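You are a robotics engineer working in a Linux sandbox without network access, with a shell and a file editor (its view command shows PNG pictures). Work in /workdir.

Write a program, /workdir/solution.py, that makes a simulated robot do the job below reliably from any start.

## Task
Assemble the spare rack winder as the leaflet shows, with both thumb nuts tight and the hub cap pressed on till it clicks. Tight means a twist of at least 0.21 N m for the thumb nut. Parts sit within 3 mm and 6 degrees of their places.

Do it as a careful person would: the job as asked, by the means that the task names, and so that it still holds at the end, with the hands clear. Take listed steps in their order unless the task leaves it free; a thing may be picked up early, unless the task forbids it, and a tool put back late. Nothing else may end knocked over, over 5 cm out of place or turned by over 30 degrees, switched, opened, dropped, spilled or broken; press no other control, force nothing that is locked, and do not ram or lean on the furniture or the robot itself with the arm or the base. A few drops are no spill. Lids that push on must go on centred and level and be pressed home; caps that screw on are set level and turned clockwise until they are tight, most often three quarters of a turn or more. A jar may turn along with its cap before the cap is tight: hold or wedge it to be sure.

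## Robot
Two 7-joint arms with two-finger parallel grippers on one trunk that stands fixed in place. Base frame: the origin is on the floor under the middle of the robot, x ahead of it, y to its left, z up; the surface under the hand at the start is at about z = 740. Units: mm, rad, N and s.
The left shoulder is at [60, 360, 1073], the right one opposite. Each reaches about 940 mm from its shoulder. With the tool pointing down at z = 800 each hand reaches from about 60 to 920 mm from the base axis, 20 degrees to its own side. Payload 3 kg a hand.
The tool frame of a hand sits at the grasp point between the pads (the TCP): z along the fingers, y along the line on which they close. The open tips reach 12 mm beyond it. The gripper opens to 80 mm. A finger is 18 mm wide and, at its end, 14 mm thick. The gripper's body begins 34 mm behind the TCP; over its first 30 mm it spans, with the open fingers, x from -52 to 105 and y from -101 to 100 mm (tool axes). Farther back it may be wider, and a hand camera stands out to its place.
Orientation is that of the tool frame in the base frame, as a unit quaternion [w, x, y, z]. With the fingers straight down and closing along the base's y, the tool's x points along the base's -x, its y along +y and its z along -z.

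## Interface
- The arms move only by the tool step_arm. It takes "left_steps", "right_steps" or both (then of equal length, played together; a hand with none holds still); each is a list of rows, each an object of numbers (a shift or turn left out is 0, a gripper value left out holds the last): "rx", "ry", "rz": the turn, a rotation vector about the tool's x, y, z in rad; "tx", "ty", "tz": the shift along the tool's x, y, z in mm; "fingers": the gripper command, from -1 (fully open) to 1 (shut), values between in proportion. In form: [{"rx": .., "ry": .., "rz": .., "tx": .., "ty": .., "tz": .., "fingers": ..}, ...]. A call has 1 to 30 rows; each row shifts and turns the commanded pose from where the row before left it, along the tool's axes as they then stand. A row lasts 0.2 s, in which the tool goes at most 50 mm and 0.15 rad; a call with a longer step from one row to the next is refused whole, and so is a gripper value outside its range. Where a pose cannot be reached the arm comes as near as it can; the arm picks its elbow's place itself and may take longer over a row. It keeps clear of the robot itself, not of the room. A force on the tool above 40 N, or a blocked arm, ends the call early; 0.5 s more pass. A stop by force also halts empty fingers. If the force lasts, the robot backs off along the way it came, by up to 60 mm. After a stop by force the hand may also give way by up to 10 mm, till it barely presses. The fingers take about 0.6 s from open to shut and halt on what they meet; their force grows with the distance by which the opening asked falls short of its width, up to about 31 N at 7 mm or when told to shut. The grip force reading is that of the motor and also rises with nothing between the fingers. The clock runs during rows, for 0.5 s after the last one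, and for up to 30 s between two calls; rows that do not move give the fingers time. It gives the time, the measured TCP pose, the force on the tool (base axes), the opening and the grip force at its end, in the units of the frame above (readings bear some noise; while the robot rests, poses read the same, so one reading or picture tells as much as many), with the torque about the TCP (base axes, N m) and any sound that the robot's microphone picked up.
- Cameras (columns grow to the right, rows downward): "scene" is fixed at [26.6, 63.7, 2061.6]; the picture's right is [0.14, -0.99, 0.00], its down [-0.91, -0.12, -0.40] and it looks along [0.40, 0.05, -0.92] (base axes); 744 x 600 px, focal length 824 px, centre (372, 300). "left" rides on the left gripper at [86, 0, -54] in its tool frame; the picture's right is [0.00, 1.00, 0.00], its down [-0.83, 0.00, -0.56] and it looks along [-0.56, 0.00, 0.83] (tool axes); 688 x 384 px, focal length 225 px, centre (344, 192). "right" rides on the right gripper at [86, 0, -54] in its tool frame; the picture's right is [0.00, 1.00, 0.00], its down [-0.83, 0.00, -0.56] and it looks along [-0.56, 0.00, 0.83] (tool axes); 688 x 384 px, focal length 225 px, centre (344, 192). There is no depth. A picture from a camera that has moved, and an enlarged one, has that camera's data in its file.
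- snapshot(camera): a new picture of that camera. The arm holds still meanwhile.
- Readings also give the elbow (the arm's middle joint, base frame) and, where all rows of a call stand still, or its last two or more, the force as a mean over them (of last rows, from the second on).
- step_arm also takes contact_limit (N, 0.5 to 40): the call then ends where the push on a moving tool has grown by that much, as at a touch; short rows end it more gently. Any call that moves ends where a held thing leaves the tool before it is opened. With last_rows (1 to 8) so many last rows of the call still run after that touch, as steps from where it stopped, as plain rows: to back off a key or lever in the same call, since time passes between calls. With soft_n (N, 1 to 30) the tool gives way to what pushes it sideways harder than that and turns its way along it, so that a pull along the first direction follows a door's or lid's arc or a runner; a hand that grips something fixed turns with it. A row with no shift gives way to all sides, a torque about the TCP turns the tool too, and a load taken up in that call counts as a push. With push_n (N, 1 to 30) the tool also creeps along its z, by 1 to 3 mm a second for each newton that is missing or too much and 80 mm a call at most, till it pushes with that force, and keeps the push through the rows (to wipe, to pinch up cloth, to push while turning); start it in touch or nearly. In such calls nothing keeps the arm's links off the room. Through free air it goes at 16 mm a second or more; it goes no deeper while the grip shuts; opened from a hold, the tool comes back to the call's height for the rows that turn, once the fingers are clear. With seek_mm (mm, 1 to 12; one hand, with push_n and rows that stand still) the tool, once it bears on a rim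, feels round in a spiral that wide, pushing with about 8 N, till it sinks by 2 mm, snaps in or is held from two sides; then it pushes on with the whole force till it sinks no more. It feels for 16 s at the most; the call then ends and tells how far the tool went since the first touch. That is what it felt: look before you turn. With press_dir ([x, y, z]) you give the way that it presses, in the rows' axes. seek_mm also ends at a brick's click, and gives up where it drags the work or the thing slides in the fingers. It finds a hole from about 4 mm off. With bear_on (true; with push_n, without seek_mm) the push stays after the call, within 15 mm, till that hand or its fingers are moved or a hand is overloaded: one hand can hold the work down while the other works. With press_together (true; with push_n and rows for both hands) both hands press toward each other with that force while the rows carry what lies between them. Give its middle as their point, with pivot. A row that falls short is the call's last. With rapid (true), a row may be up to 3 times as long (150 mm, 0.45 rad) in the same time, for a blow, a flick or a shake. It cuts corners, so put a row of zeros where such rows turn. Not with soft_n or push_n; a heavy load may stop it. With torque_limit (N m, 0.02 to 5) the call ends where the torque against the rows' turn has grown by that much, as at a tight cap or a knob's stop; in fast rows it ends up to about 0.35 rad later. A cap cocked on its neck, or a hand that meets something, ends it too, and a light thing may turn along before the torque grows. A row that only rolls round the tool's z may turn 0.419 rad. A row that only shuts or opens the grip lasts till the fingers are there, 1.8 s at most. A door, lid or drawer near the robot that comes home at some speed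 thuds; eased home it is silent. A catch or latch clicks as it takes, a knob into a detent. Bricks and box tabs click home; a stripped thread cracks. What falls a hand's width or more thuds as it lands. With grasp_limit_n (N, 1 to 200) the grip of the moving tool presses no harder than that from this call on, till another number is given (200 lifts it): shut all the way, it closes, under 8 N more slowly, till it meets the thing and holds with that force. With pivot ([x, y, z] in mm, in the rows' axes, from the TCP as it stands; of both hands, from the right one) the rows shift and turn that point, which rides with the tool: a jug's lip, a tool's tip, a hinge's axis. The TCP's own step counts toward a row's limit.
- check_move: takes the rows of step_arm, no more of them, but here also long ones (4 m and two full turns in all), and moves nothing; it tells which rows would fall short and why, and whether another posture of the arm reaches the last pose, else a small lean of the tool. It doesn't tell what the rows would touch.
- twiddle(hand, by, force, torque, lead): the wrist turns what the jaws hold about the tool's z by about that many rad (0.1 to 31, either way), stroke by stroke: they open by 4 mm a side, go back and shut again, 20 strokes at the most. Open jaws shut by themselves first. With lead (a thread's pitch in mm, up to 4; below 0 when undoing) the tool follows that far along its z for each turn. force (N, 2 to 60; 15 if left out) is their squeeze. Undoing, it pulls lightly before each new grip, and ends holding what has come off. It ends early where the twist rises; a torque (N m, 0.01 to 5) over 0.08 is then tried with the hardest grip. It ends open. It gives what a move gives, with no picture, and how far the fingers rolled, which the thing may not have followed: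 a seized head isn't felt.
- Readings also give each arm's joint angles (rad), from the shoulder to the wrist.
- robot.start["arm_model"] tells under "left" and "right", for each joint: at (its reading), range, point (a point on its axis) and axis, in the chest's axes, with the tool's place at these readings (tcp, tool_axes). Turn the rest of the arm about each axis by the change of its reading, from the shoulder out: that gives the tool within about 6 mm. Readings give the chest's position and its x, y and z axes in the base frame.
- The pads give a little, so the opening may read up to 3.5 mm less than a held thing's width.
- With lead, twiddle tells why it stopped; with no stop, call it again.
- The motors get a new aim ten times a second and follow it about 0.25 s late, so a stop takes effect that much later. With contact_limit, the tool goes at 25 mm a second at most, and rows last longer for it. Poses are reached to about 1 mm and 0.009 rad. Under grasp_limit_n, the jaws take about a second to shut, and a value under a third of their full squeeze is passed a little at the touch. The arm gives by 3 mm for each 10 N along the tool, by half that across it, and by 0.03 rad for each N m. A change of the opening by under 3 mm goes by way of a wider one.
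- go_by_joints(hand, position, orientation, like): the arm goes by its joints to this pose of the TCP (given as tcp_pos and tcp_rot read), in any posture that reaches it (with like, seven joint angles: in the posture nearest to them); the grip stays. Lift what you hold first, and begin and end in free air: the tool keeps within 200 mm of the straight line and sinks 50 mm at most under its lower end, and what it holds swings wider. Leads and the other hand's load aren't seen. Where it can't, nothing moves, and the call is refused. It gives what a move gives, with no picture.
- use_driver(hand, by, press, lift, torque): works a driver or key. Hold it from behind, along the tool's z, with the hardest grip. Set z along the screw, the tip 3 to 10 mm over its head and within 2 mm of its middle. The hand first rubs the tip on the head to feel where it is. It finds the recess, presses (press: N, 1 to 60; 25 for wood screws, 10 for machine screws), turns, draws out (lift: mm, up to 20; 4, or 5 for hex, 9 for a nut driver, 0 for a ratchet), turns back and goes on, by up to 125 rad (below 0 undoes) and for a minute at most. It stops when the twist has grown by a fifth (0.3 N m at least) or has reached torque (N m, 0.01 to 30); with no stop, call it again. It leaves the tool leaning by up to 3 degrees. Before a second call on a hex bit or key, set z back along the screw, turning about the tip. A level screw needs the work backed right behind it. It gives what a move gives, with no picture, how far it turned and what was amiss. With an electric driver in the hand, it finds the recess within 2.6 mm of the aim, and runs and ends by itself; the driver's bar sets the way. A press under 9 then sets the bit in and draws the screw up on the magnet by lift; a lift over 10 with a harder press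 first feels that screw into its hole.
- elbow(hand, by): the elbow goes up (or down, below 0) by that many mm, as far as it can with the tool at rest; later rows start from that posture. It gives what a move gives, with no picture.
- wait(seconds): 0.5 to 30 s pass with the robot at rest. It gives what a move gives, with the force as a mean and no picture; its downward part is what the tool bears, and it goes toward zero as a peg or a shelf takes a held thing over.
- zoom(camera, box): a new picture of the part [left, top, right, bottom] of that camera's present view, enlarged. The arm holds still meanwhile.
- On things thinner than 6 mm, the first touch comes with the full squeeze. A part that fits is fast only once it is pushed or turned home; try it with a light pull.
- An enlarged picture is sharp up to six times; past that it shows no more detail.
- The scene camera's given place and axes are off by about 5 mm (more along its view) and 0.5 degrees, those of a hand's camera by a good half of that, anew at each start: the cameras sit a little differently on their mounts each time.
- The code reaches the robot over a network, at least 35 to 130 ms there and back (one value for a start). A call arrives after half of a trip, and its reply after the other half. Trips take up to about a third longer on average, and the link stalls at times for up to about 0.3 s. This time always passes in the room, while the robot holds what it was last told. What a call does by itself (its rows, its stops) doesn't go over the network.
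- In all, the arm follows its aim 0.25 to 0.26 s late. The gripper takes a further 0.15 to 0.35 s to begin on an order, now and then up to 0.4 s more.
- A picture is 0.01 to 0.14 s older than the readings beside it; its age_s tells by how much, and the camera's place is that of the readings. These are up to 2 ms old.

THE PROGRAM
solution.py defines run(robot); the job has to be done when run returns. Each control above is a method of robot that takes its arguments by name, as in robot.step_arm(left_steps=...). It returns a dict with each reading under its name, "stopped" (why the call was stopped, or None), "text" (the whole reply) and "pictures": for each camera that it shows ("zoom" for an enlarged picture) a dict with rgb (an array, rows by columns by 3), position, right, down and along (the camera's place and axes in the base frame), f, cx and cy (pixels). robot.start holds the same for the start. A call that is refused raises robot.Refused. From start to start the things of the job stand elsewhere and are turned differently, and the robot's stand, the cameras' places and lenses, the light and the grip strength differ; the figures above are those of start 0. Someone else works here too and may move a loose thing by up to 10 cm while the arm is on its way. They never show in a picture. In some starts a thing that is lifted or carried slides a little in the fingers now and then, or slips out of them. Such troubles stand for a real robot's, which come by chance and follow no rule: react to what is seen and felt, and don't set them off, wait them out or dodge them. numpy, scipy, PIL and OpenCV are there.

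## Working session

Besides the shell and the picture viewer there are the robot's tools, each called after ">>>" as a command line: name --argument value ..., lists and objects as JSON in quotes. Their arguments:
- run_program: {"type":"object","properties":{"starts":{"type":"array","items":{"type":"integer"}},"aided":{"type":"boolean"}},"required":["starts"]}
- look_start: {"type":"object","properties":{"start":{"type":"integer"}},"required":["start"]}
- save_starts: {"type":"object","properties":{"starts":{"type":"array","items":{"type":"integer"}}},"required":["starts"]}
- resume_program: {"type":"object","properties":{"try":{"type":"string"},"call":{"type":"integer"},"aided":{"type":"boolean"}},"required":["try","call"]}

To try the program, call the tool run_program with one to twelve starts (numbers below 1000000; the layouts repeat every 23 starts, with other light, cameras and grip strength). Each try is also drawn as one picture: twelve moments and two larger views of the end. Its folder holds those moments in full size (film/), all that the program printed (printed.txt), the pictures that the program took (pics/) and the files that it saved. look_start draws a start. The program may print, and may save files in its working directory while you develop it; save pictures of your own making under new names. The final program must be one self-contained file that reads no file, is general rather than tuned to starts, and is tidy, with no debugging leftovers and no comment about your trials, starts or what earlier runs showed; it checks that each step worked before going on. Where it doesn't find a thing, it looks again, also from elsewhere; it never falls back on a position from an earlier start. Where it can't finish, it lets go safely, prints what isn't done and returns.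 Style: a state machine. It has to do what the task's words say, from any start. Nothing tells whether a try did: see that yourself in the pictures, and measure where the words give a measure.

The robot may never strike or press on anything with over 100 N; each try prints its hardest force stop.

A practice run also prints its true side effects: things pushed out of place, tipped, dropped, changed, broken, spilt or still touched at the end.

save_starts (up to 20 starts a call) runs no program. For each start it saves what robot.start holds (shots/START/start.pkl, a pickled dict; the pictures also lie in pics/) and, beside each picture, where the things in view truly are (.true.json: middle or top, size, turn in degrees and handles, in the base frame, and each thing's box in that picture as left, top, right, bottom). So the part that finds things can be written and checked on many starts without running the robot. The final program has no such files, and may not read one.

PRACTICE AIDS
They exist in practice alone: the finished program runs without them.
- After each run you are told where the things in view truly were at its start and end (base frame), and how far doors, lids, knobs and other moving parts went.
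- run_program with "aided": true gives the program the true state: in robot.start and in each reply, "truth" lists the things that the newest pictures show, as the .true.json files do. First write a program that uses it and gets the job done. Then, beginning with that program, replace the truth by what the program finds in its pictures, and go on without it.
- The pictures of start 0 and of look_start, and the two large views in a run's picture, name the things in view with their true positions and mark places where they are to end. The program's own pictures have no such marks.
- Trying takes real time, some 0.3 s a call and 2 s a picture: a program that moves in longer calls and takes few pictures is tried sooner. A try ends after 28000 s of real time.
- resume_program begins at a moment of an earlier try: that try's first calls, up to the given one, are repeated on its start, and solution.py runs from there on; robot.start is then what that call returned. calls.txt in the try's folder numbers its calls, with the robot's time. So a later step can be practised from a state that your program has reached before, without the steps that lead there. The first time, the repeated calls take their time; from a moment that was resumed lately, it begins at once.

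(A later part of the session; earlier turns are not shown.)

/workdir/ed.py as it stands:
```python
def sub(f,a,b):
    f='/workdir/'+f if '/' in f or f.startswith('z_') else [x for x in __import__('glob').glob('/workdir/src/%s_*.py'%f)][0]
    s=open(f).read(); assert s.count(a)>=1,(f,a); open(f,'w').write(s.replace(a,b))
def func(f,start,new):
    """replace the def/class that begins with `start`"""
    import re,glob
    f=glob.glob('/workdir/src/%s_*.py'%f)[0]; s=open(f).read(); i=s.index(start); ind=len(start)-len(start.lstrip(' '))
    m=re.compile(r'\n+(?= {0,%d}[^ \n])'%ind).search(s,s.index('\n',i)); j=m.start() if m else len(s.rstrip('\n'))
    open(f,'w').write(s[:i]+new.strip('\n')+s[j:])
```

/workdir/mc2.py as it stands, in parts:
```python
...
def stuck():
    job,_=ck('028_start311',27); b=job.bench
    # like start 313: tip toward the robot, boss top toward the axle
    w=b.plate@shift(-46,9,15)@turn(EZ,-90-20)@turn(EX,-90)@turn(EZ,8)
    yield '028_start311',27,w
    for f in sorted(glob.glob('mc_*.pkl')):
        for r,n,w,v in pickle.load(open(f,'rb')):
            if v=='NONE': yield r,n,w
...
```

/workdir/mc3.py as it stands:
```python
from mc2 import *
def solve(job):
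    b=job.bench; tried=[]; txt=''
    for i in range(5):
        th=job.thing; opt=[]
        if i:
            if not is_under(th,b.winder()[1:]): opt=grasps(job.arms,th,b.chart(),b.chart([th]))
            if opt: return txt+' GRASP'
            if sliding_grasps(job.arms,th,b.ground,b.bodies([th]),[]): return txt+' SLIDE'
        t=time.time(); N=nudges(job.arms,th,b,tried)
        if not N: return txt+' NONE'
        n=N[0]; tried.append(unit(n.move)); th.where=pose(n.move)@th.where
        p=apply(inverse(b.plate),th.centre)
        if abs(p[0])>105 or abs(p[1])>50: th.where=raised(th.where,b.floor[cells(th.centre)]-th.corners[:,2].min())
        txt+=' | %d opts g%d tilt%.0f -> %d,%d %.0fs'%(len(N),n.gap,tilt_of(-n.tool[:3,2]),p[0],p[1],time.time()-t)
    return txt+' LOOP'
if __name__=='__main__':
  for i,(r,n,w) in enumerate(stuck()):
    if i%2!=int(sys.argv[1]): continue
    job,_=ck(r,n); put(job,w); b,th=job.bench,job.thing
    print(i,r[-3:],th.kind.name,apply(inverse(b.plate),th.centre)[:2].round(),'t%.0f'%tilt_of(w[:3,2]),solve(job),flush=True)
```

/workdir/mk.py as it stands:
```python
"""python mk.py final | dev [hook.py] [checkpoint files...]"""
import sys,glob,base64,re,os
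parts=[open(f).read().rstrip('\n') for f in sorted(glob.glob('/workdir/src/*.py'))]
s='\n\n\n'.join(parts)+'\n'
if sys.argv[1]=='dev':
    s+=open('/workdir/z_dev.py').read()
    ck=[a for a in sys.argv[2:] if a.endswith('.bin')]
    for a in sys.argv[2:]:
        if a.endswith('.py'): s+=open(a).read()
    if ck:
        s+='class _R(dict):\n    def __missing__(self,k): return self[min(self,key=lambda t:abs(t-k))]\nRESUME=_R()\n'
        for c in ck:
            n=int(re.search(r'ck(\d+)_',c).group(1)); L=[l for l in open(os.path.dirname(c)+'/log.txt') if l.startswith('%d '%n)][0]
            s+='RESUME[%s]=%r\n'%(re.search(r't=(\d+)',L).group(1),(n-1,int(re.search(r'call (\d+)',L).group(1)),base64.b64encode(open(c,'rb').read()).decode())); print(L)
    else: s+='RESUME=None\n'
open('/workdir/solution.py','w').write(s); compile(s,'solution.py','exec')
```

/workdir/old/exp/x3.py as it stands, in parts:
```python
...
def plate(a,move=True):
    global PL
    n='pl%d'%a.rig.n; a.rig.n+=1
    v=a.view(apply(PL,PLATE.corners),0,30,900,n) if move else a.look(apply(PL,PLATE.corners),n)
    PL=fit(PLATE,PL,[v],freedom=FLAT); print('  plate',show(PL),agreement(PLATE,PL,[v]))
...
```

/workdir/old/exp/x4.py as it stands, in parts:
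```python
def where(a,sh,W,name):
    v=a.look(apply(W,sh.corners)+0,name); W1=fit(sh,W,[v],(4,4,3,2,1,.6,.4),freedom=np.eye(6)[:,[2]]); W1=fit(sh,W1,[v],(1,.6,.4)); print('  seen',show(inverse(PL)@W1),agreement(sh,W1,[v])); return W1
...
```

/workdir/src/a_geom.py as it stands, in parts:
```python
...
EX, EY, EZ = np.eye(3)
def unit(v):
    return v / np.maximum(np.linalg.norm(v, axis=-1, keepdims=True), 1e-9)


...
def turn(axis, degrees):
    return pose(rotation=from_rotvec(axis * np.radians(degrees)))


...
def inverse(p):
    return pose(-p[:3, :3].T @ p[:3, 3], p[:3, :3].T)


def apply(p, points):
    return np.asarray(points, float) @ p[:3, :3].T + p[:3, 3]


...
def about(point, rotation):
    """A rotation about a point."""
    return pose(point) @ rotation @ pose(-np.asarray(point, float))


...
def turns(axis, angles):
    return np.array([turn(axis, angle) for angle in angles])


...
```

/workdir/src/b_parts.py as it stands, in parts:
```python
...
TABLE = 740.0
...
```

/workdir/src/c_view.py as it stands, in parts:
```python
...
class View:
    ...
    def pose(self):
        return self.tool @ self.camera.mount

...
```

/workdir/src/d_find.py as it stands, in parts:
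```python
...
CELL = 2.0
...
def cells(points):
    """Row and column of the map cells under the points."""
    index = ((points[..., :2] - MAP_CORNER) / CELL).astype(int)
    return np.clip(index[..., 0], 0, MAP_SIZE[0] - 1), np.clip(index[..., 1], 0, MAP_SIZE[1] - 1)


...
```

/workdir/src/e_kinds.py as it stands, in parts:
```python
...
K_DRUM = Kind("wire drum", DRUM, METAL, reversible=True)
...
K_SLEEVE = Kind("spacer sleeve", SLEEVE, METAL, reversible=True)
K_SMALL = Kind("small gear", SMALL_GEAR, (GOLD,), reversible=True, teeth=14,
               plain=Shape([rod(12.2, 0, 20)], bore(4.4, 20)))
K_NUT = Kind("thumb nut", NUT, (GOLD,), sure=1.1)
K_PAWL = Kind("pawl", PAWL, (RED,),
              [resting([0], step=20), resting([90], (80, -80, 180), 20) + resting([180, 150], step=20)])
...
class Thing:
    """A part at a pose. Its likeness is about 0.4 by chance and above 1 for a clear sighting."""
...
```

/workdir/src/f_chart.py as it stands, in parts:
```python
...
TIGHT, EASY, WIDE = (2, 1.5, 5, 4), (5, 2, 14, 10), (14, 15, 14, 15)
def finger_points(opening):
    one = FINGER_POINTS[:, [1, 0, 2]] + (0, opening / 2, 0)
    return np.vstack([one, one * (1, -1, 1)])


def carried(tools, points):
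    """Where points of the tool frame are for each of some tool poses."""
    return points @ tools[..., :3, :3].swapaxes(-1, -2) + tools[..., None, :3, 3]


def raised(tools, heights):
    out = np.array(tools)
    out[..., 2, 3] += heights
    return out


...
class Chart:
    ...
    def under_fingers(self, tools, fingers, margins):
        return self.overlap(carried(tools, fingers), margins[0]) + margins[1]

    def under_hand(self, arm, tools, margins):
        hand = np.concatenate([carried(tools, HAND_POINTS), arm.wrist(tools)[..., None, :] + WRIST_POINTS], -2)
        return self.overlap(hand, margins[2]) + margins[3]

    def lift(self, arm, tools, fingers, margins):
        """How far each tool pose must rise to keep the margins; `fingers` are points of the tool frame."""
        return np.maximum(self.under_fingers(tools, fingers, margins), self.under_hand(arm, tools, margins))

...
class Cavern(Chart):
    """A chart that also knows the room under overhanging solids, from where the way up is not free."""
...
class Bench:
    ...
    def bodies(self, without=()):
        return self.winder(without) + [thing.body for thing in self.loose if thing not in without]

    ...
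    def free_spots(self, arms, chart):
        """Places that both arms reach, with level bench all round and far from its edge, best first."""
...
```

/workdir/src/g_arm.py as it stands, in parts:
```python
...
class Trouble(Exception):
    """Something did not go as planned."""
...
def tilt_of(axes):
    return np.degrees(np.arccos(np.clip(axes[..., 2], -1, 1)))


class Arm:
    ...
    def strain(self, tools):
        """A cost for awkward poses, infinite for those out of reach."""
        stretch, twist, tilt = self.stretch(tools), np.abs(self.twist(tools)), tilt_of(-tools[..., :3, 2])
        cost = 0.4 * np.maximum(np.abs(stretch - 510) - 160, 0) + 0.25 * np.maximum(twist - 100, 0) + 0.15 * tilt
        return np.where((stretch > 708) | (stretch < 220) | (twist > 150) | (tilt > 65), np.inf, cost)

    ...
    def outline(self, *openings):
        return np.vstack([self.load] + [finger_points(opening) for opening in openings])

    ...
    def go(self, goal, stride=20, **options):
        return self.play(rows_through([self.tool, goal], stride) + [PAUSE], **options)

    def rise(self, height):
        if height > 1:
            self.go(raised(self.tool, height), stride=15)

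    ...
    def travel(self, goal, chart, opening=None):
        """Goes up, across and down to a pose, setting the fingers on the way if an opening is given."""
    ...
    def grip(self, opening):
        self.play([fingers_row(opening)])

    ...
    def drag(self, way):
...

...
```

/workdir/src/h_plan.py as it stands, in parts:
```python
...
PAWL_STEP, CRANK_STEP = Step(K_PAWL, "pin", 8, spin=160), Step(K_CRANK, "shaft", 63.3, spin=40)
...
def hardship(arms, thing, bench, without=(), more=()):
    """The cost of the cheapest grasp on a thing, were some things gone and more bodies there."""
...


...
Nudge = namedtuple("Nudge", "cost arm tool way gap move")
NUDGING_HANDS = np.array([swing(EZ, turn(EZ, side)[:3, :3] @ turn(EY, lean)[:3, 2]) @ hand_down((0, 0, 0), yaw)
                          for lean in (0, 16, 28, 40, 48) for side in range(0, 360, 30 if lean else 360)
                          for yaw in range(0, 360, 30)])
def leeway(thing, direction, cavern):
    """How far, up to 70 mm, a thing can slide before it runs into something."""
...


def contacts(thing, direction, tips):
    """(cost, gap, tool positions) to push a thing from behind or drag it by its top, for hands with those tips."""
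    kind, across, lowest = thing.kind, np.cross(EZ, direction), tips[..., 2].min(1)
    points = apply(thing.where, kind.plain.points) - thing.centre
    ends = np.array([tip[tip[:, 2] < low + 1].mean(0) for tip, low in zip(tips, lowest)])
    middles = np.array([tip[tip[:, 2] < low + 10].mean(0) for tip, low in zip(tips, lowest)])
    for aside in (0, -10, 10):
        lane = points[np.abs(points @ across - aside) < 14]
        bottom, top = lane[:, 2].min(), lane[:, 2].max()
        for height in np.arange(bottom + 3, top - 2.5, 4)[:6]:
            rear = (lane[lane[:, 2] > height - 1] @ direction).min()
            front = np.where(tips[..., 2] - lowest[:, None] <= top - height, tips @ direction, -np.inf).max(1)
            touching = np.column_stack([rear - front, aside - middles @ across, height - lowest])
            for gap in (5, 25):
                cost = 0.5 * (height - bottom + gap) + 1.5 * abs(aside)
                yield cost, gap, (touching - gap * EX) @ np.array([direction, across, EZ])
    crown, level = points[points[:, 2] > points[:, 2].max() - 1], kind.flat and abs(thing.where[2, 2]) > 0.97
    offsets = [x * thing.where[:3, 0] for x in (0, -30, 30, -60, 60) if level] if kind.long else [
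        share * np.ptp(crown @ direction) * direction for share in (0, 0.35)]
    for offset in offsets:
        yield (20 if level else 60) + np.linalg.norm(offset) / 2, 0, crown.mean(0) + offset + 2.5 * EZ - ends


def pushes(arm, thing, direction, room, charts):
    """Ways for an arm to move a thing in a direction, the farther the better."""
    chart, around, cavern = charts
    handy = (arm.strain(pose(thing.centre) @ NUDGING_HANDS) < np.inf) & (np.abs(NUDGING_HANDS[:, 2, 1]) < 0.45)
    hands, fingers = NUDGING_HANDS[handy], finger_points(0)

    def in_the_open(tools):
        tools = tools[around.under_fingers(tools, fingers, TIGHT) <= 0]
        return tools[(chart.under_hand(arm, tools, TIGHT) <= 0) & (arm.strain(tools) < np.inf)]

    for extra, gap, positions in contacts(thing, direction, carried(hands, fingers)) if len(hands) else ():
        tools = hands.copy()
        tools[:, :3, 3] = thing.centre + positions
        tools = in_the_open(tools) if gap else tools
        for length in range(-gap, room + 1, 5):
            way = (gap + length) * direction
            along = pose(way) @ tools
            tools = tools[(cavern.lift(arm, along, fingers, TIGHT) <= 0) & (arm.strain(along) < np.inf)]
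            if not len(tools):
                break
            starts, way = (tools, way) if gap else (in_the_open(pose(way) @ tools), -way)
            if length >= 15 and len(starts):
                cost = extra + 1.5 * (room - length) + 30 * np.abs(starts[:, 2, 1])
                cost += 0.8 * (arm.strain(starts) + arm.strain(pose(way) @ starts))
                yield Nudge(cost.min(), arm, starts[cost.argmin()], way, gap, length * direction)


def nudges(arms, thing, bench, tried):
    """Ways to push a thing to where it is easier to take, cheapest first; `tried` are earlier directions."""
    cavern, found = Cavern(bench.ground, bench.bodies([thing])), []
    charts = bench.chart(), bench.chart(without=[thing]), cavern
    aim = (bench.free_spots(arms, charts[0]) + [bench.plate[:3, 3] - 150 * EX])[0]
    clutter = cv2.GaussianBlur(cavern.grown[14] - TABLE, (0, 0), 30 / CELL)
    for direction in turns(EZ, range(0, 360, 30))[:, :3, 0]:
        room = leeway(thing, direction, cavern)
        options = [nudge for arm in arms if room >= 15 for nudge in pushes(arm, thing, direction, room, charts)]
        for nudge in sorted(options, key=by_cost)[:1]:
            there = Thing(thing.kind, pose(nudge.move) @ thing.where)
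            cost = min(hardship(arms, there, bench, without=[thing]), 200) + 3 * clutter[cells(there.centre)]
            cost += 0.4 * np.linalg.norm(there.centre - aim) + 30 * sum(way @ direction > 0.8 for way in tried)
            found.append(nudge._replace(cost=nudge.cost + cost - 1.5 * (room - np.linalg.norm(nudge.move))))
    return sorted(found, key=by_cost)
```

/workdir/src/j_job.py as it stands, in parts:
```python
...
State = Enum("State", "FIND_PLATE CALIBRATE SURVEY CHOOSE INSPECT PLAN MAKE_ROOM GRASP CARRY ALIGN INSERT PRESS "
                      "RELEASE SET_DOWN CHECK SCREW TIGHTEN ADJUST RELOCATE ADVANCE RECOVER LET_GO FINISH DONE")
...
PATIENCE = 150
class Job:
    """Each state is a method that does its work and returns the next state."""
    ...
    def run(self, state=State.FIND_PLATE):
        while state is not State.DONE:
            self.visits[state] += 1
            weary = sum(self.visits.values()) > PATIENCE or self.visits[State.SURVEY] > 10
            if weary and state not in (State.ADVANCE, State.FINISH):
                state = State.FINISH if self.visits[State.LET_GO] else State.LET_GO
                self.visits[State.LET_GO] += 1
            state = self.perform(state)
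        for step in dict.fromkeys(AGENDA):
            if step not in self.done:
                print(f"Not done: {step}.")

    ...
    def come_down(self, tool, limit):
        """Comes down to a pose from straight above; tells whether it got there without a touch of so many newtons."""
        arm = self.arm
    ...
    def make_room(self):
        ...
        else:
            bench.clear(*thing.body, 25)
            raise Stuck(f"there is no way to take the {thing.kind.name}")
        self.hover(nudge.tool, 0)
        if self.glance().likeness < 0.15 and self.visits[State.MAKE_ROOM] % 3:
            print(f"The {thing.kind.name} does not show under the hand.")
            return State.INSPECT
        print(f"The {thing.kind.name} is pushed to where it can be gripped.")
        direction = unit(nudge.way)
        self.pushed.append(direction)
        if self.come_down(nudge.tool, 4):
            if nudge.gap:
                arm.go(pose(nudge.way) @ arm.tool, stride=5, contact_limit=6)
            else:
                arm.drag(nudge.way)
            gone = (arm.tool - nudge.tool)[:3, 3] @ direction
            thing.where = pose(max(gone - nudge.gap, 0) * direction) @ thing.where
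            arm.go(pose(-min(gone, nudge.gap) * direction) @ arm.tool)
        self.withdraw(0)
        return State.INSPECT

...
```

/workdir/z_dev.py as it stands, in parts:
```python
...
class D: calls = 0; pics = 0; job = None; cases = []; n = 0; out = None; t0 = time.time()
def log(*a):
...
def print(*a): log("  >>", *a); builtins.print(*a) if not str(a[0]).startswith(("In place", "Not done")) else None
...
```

```bash
cd /workdir && export OMP_NUM_THREADS=1 && cat o1.txt | tail -5; cat > e.py <<'EOF'
from ed import *
func('h','def contacts(','''
def contacts(thing, direction, room, tips):
    """(cost, gap, length, tool positions) to push a thing from behind or drag it, for hands with those tips."""
    kind, across, lowest = thing.kind, np.cross(EZ, direction), tips[..., 2].min(1)
    points, axis = apply(thing.where, kind.plain.points) - thing.centre, thing.where[:3, 2]
    ends, middles = (np.array([tip[tip[:, 2] < low + band].mean(0) for tip, low in zip(tips, lowest)])
                     for band in (1, 10))
    for aside in (0, -10, 10):
        lane = points[np.abs(points @ across - aside) < 14]
        bottom, top = lane[:, 2].min(), lane[:, 2].max()
        for height in np.arange(bottom + 3, top - 2.5, 4)[:6]:
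            rear = (lane[lane[:, 2] > height - 1] @ direction).min()
            front = np.where(tips[..., 2] - lowest[:, None] <= top - height, tips @ direction, -np.inf).max(1)
            touching = np.column_stack([rear - front, aside - middles @ across, height - lowest])
            for gap in (5, 25):
                cost = 0.5 * (height - bottom + gap) + 2 * abs(aside)
                yield cost, gap, room, (touching - gap * EX) @ np.array([direction, across, EZ])
    level = kind.flat and abs(axis[2]) > 0.97
    rolls = kind.round and abs(axis[2]) < 0.97 and abs(axis @ across) > 0.6 * abs(axis @ direction)
    if level or not (rolls or kind.long):
        crown = points[points[:, 2] > points[:, 2].max() - 1]
        offsets = (np.outer((0, -30, 30, -60, 60), thing.where[:3, 0]) if kind.long
                   else np.outer((0, 0.35), np.ptp(crown @ direction) * direction))
        for offset in offsets:
            spot = (crown.mean(0) * (EZ if level else 1) + offset) + 2.5 * EZ
            yield (25 if level else 120) + np.linalg.norm(offset) / 2, 0, room if level else min(room, 30), spot - ends
''')
func('h','def pushes(','''
def pushes(arm, thing, direction, room, charts):
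    """The best way for an arm to move a thing in a direction, as far as it can, as a list of one or none."""
    chart, around, cavern = charts
    handy = (arm.strain(pose(thing.centre) @ NUDGING_HANDS) < np.inf) & (np.abs(NUDGING_HANDS[:, 2, 1]) < 0.45)
    hands, fingers, best = NUDGING_HANDS[handy], finger_points(0), []

    def in_the_open(tools):
        tools = tools[around.under_fingers(tools, fingers, TIGHT) <= 0]
        return tools[chart.under_hand(arm, tools, TIGHT) <= 0]

    def rating(nudge):
        return nudge.cost + room - np.linalg.norm(nudge.move)

    options = sorted(contacts(thing, direction, room, carried(hands, fingers)), key=by_cost) if len(hands) else []
    for extra, gap, most, positions in options:
        if best and rating(best[0]) < extra + 15:
            break
        tools = hands.copy()
        tools[:, :3, 3] = thing.centre + positions
        tools = in_the_open(tools) if gap else tools
        for length in np.linspace(-gap, most, (gap + most) // 8 + 2):
            way = (gap + length) * direction
            along = pose(way) @ tools
            tools = tools[(cavern.lift(arm, along, fingers, TIGHT) <= 0) & (arm.strain(along) < np.inf)]
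            if not len(tools):
                break
            starts, way = (tools, way) if gap else (in_the_open(pose(way) @ tools), -way)
            if length >= 14 and len(starts):
                cost = extra + 30 * np.abs(starts[:, 2, 1]) + (arm.strain(starts) + arm.strain(pose(way) @ starts)) / 2
                nudge = Nudge(cost.min(), arm, starts[cost.argmin()], way, gap, length * direction)
                best = [min(best + [nudge], key=rating)]
    return best
''')
func('h','def nudges(','''
def nudges(arms, thing, bench, tried):
    """Ways to push a thing to where it is easier to take, cheapest first; `tried` are earlier directions."""
    cavern, found = Cavern(bench.ground, bench.bodies([thing])), []
    charts = bench.chart(), bench.chart(without=[thing]), cavern
    aim = (bench.free_spots(arms, charts[0]) + [bench.plate[:3, 3] - 150 * EX])[0]
    clutter = cv2.GaussianBlur(cavern.grown[14] - TABLE, (0, 0), 30 / CELL)
    for direction in turns(EZ, range(0, 360, 30))[:, :3, 0]:
        room = leeway(thing, direction, cavern)
        for nudge in [nudge for arm in arms if room >= 15 for nudge in pushes(arm, thing, direction, room, charts)]:
            there = Thing(thing.kind, pose(nudge.move) @ thing.where)
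            cost = min(hardship(arms, there, bench, without=[thing]), 200) + 3 * clutter[cells(there.centre)]
            cost += 0.4 * np.linalg.norm(there.centre - aim) + 30 * sum(way @ direction > 0.8 for way in tried)
            found.append(nudge._replace(cost=nudge.cost + cost))
    return sorted(found, key=by_cost)
''')
sub('j','''        direction = unit(nudge.way)
        self.pushed.append(direction)
        if self.come_down(nudge.tool, 4):
            if nudge.gap:
                arm.go(pose(nudge.way) @ arm.tool, stride=5, contact_limit=6)
            else:
                arm.drag(nudge.way)
            gone = (arm.tool - nudge.tool)[:3, 3] @ direction
            thing.where = pose(max(gone - nudge.gap, 0) * direction) @ thing.where
            arm.go(pose(-min(gone, nudge.gap) * direction) @ arm.tool)
''','''        direction = unit(nudge.move)
        self.pushed.append(direction)
        if self.come_down(nudge.tool, 4):
            self.way_out = arm.tool
            touched = arm.go(pose(nudge.way) @ arm.tool, stride=5, contact_limit=6)
            gone = np.linalg.norm((arm.tool - self.way_out)[:2, 3])
            if not (nudge.gap or touched):
                arm.drag(nudge.move)
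            if nudge.gap or not touched:
                thing.where = pose(max(gone - nudge.gap, 0) * direction) @ thing.where
''')
sub('j','''            weary = sum(self.visits.values()) > PATIENCE or self.visits[State.SURVEY] > 10
''','''            setbacks = max(self.visits[State.SURVEY], self.visits[State.RECOVER])
            weary = sum(self.visits.values()) > PATIENCE or setbacks > 10
''')
EOF
python e.py; pkill -f mc3.py; (timeout 560 python mc3.py 0 > o1.txt 2>&1 &); timeout 560 python mc3.py 1 > o2.txt 2>&1; sleep 40; sort -n o1.txt o2.txt
```

```text
0 311 pawl [-40.  -4.] t90  | 5 opts g0 tilt28 -> -71,-66 8s | 7 opts g5 tilt28 -> -33,-125 14s GRASP
2 299 small gear [  1. -41.] t90  | 9 opts g0 tilt0 -> 1,-110 30s GRASP
4 299 spacer sleeve [-22. -41.] t90  | 7 opts g0 tilt0 -> 13,-101 15s | 12 opts g5 tilt16 -> -21,-161 134s GRASP
6 299 thumb nut [-79.  20.] t46  | 3 opts g5 tilt28 -> -42,80 12s GRASP
0 311 pawl [-40.  -4.] t90  | 9 opts g0 tilt28 -> -53,-30 8s GRASP
1 299 pawl [69. -9.] t90  | 14 opts g5 tilt28 -> 76,4 10s GRASP
2 299 small gear [  1. -41.] t90  | 12 opts g5 tilt28 -> -59,-75 15s GRASP
3 299 spacer sleeve [-18.  44.] t90  | 12 opts g5 tilt28 -> -87,44 10s GRASP
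4 299 spacer sleeve [-22. -41.] t90  | 8 opts g5 tilt28 -> 38,-75 8s | 24 opts g5 tilt28 -> 38,-145 19s GRASP
5 299 thumb nut [ 8. 33.] t0  | 4 opts g0 tilt28 -> 8,87 4s GRASP
6 299 thumb nut [-79.  20.] t46  | 3 opts g5 tilt28 -> -42,80 6s GRASP
7 299 hub cap [97. 31.] t90  | 15 opts g5 tilt48 -> 97,78 17s | 13 opts g25 tilt28 -> 89,90 14s GRASP
8 299 hub cap [ 64. -24.] t90  | 2 opts g25 tilt40 -> 56,-10 5s NONE
9 299 hub cap [104.  65.] t0  | 8 opts g0 tilt40 -> 118,91 9s GRASP
10 299 hub cap [61. 18.] t90  NONE
11 299 hub cap [-65.  17.] t90  NONE
12 299 hub cap [ 20. -39.] t90  | 14 opts g5 tilt28 -> 35,-39 10s | 8 opts g5 tilt40 -> -34,-39 6s | 10 opts g5 tilt16 -> -104,-39 7s GRASP
13 299 hub cap [54. 49.] t90  | 3 opts g5 tilt40 -> 75,61 9s | 1 opts g5 tilt28 -> 101,61 6s | 7 opts g25 tilt28 -> 94,74 10s | 6 opts g5 tilt28 -> 69,74 10s | 4 opts g5 tilt16 -> 55,66 10s LOOP
14 299 hub cap [69. 48.] t90  | 1 opts g25 tilt40 -> 83,48 7s | 7 opts g5 tilt40 -> 71,69 11s | 4 opts g5 tilt28 -> 88,69 10s | 6 opts g5 tilt28 -> 71,69 9s | 4 opts g5 tilt28 -> 71,54 10s LOOP
15 299 hub cap [ 3. 38.] t90  | 3 opts g5 tilt28 -> 20,38 4s | 6 opts g5 tilt40 -> -4,37 7s | 3 opts g5 tilt28 -> -22,37 3s | 1 opts g25 tilt28 -> 31,38 2s | 6 opts g5 tilt40 -> 21,20 7s LOOP
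16 299 hub cap [ 95. -26.] t90  | 18 opts g5 tilt28 -> 95,-95 11s GRASP
17 311 pawl [47. -9.] t90  | 2 opts g0 tilt48 -> 63,-33 4s | 18 opts g5 tilt28 -> 31,-96 11s GRASP
18 311 thumb nut [40. 33.] t46  | 7 opts g5 tilt0 -> 109,37 4s GRASP
19 311 thumb nut [57. 30.] t180  NONE
20 311 thumb nut [-5. 41.] t46  | 4 opts g5 tilt0 -> -67,72 2s | 12 opts g5 tilt16 -> -117,39 3s GRASP
21 311 thumb nut [-57. -36.] t46  | 16 opts g25 tilt28 -> 5,-66 9s GRASP
22 311 thumb nut [-63. -24.] t46  | 1 opts g25 tilt28 -> 0,-55 2s | 12 opts g5 tilt28 -> 3,-125 6s GRASP
23 311 thumb nut [63. 26.] t90  | 6 opts g5 tilt16 -> 78,18 6s | 6 opts g5 tilt28 -> 49,32 6s GRASP
24 311 thumb nut [67. 23.] t46  | 4 opts g5 tilt28 -> 51,30 5s | 7 opts g5 tilt16 -> 69,21 6s | 3 opts g5 tilt28 -> 53,29 4s | 8 opts g5 tilt16 -> 78,30 6s | 16 opts g5 tilt28 -> 116,-27 8s LOOP
25 311 thumb nut [-46. -31.] t90  | 2 opts g5 tilt28 -> -68,-19 3s | 1 opts g25 tilt28 -> -5,-51 2s | 12 opts g5 tilt28 -> 56,-83 7s GRASP
26 311 thumb nut [ 11. -32.] t0  | 8 opts g0 tilt48 -> 15,-102 5s GRASP
27 311 thumb nut [94. 12.] t180  | 16 opts g5 tilt28 -> 98,-57 23s GRASP
28 311 hub cap [43. 23.] t90  NONE
29 311 hub cap [-86. -17.] t90  | 6 opts g5 tilt40 -> -47,-75 4s GRASP
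30 311 hub cap [23. 46.] t90  NONE
31 311 hub cap [-26.  38.] t0  | 1 opts g5 tilt28 -> 21,41 2s NONE
32 311 hub cap [93. 20.] t90  | 12 opts g0 tilt40 -> 122,22 7s | 18 opts g5 tilt40 -> 126,-47 6s | 18 opts g5 tilt16 -> 130,-117 8s GRASP
33 311 hub cap [ 68. -20.] t0  NONE
34 311 hub cap [-10.  38.] t90  | 2 opts g5 tilt28 -> 14,39 3s NONE
35 311 hub cap [ 56. -11.] t90  NONE
36 311 hub cap [ 67. -26.] t90  NONE
37 311 hub cap [-44.  39.] t90  | 5 opts g5 tilt28 -> -113,35 3s | 7 opts g5 tilt28 -> -82,97 2s GRASP
```

```bash
cd /workdir && export OMP_NUM_THREADS=1 && cat > mc4.py <<'EOF'
from mc3 import *
L=[8,10,11,13,14,15,28,30,31,33,34,35,36]
for i,(r,n,w) in enumerate(stuck()):
    if i not in L[int(sys.argv[1])::2]: continue
    job,_=ck(r,n); put(job,w); b,th=job.bench,job.thing
    p=apply(inverse(b.plate),th.centre)
    b.mounted[CRANK_STEP]=CRANK_STEP.place@turn(EZ,-40+(-55 if p[1]>0 else 130))
    print(i,r[-3:],th.kind.name,p[:2].round(),'t%.0f'%tilt_of(w[:3,2]),solve(job),flush=True)
EOF
(timeout 560 python mc4.py 1 > o1.txt 2>&1 &); timeout 560 python mc4.py 0 > o2.txt 2>&1; sleep 20; sort -n o1.txt o2.txt; grep -h "slipped out" runs/02[12678]_*/log.txt runs/029*/printed.txt | sed 's/.*The //' | sort | uniq -c; grep -h -A12 "TESTDROP hub cap" runs/02[345]*/log.txt | grep "TESTDROP\|found" | cut -c1-120
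```

```text
8 299 hub cap [ 64. -24.] t90  | 2 opts g25 tilt40 -> 56,-10 4s NONE
10 299 hub cap [61. 18.] t90  | 3 opts g5 tilt28 -> 38,18 5s | 4 opts g5 tilt28 -> 50,-3 5s NONE
11 299 hub cap [-65.  17.] t90  NONE
13 299 hub cap [54. 49.] t90  | 21 opts g5 tilt16 -> 18,68 13s GRASP
14 299 hub cap [69. 48.] t90  | 22 opts g5 tilt28 -> 8,82 16s GRASP
15 299 hub cap [ 3. 38.] t90  | 8 opts g5 tilt28 -> 72,38 6s SLIDE
28 311 hub cap [43. 23.] t90  NONE
30 311 hub cap [23. 46.] t90  | 8 opts g0 tilt16 -> 20,76 7s GRASP
31 311 hub cap [-26.  38.] t0  | 2 opts g5 tilt16 -> -95,34 2s GRASP
33 311 hub cap [ 68. -20.] t0  NONE
34 311 hub cap [-10.  38.] t90  | 3 opts g5 tilt16 -> -80,34 3s GRASP
35 311 hub cap [ 56. -11.] t90  NONE
36 311 hub cap [ 67. -26.] t90  NONE
      1 cover plate has slipped out of the fingers.
      9 crank handle has slipped out of the fingers.
      1 hub cap has slipped out of the fingers.
      1 large gear has slipped out of the fingers.
      8 pawl has slipped out of the fingers.
      4 ratchet wheel has slipped out of the fingers.
      6 small gear has slipped out of the fingers.
     10 thumb nut has slipped out of the fingers.
      9 wire drum has slipped out of the fingers.
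    TESTDROP hub cap row 12 at [ 97.2   4.1 127.5]
    found 1s cap [ 592 -111] t7 1.24 MISSING []
    TESTDROP hub cap row 15 at [  32.5 -171.1   29. ]
    found 1s cap [451 -68] t4 1.21 MISSING []
    TESTDROP hub cap row 10 at [ 64.  -11.5 124.6]
    found 1s cap [ 606 -124] t4 1.18 MISSING []
```

```bash
cd /workdir && cat > hook_n.py <<'EOF'
D.rng = None; D.cap = 3000; D.dropped = {}; D.force = False
_align = Job.align
def _drop_align(job):
    arm, step, bench = job.arm, job.step, job.bench
    if D.rng is None: D.rng = np.random.default_rng(int(abs(arm.link.robot.start["left_tcp_pos"][0] * 10 + arm.link.robot.start["right_tcp_pos"][1] * 1000)))
    most = {K_PAWL: 4, K_DRUM: int(step.seat < 10), K_SMALL: 1, K_SLEEVE: int(step.post == "left stud"), K_NUT: 2}.get(step.kind, 0)
    if D.dropped.get(step, 0) >= most: return _align(job)
    D.dropped[step] = D.dropped.get(step, 0) + 1
    xy = {K_PAWL: [(-46, 0), (-46, 0), (50, 0)], K_DRUM: [(-46, 32), (-46, -32)], K_SMALL: [(0, -44), (50, 10), (5, 42)], K_SLEEVE: [(-20, 47), (50, 12)], K_NUT: [(-60, -37), (10, -37), (50, 37)]}[step.kind]
    xy = np.array(xy[D.rng.integers(len(xy))]) + D.rng.uniform(-2, 2, 2)
    centre = apply(arm.tool @ job.grip.held, step.kind.shape.centre); chart = bench.chart()
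    goal = apply(bench.plate, np.r_[xy, 25])
    tools = [pose(goal - centre) @ about(centre, turn(EY, a)) @ arm.tool for a in ((-40, -25, 0) if step.kind in (K_PAWL, K_SLEEVE, K_SMALL) else (0,))]
    tool = next((t for t in tools if arm.strain(t) < np.inf), tools[-1])
    tool = raised(tool, max(0, chart.lift(arm, tool, arm.outline(arm.opening + 9), TIGHT) + 2))
    arm.travel(tool, chart)
    arm.grip(arm.opening + 9)
    log("    TESTDROP", step.kind.name, "at", apply(inverse(bench.plate) @ arm.tool @ job.grip.held, step.kind.shape.centre))
    arm.rise(40); arm.grip(0); D.force = True
    raise Trouble("test drop")
Job.align = _drop_align
_nudges = nudges
def nudges(arms, thing, bench, tried):
    N = _nudges(arms, thing, bench, tried)
    if D.force: N = [n for n in N if not n.gap and (thing.kind.flat or abs(thing.where[2, 2]) < 0.9)] or N
    D.force = False
    log("    NUDGE", thing.kind.name, "tilt %.0f" % tilt_of(thing.where[:3, 2]), "at", apply(inverse(bench.plate), thing.centre), len(N), *(["gap", N[0].gap, "lean %.0f" % tilt_of(-N[0].tool[:3, 2]), "to", apply(inverse(bench.plate), thing.centre + N[0].move)] if N else []))
    return N
def hook(job, state):
    if state is State.PLAN: log("    LIES", job.thing.kind.name, "tilt %.0f" % tilt_of(job.thing.where[:3, 2]), "at", apply(inverse(job.bench.plate), job.thing.centre))
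    if state is State.PLAN and D.force:
        if (np.abs(apply(inverse(job.bench.plate), job.thing.centre)[:2]) < (110, 55)).all(): return State.MAKE_ROOM
        D.force = False
    if state is State.ADVANCE: D.force = False
    if state is State.SCREW: return State.FINISH
D.hook = hook
_print = print
def print(*a):
    if any(k in str(a[0]) for k in ("test drop", "slipped out", "left the tool", "is pushed")): log("  >>", *a)
    else: _print(*a)
EOF
python mk.py dev hook_n.py; awk 'length>120' src/*.py
```

```text
(no output)
```

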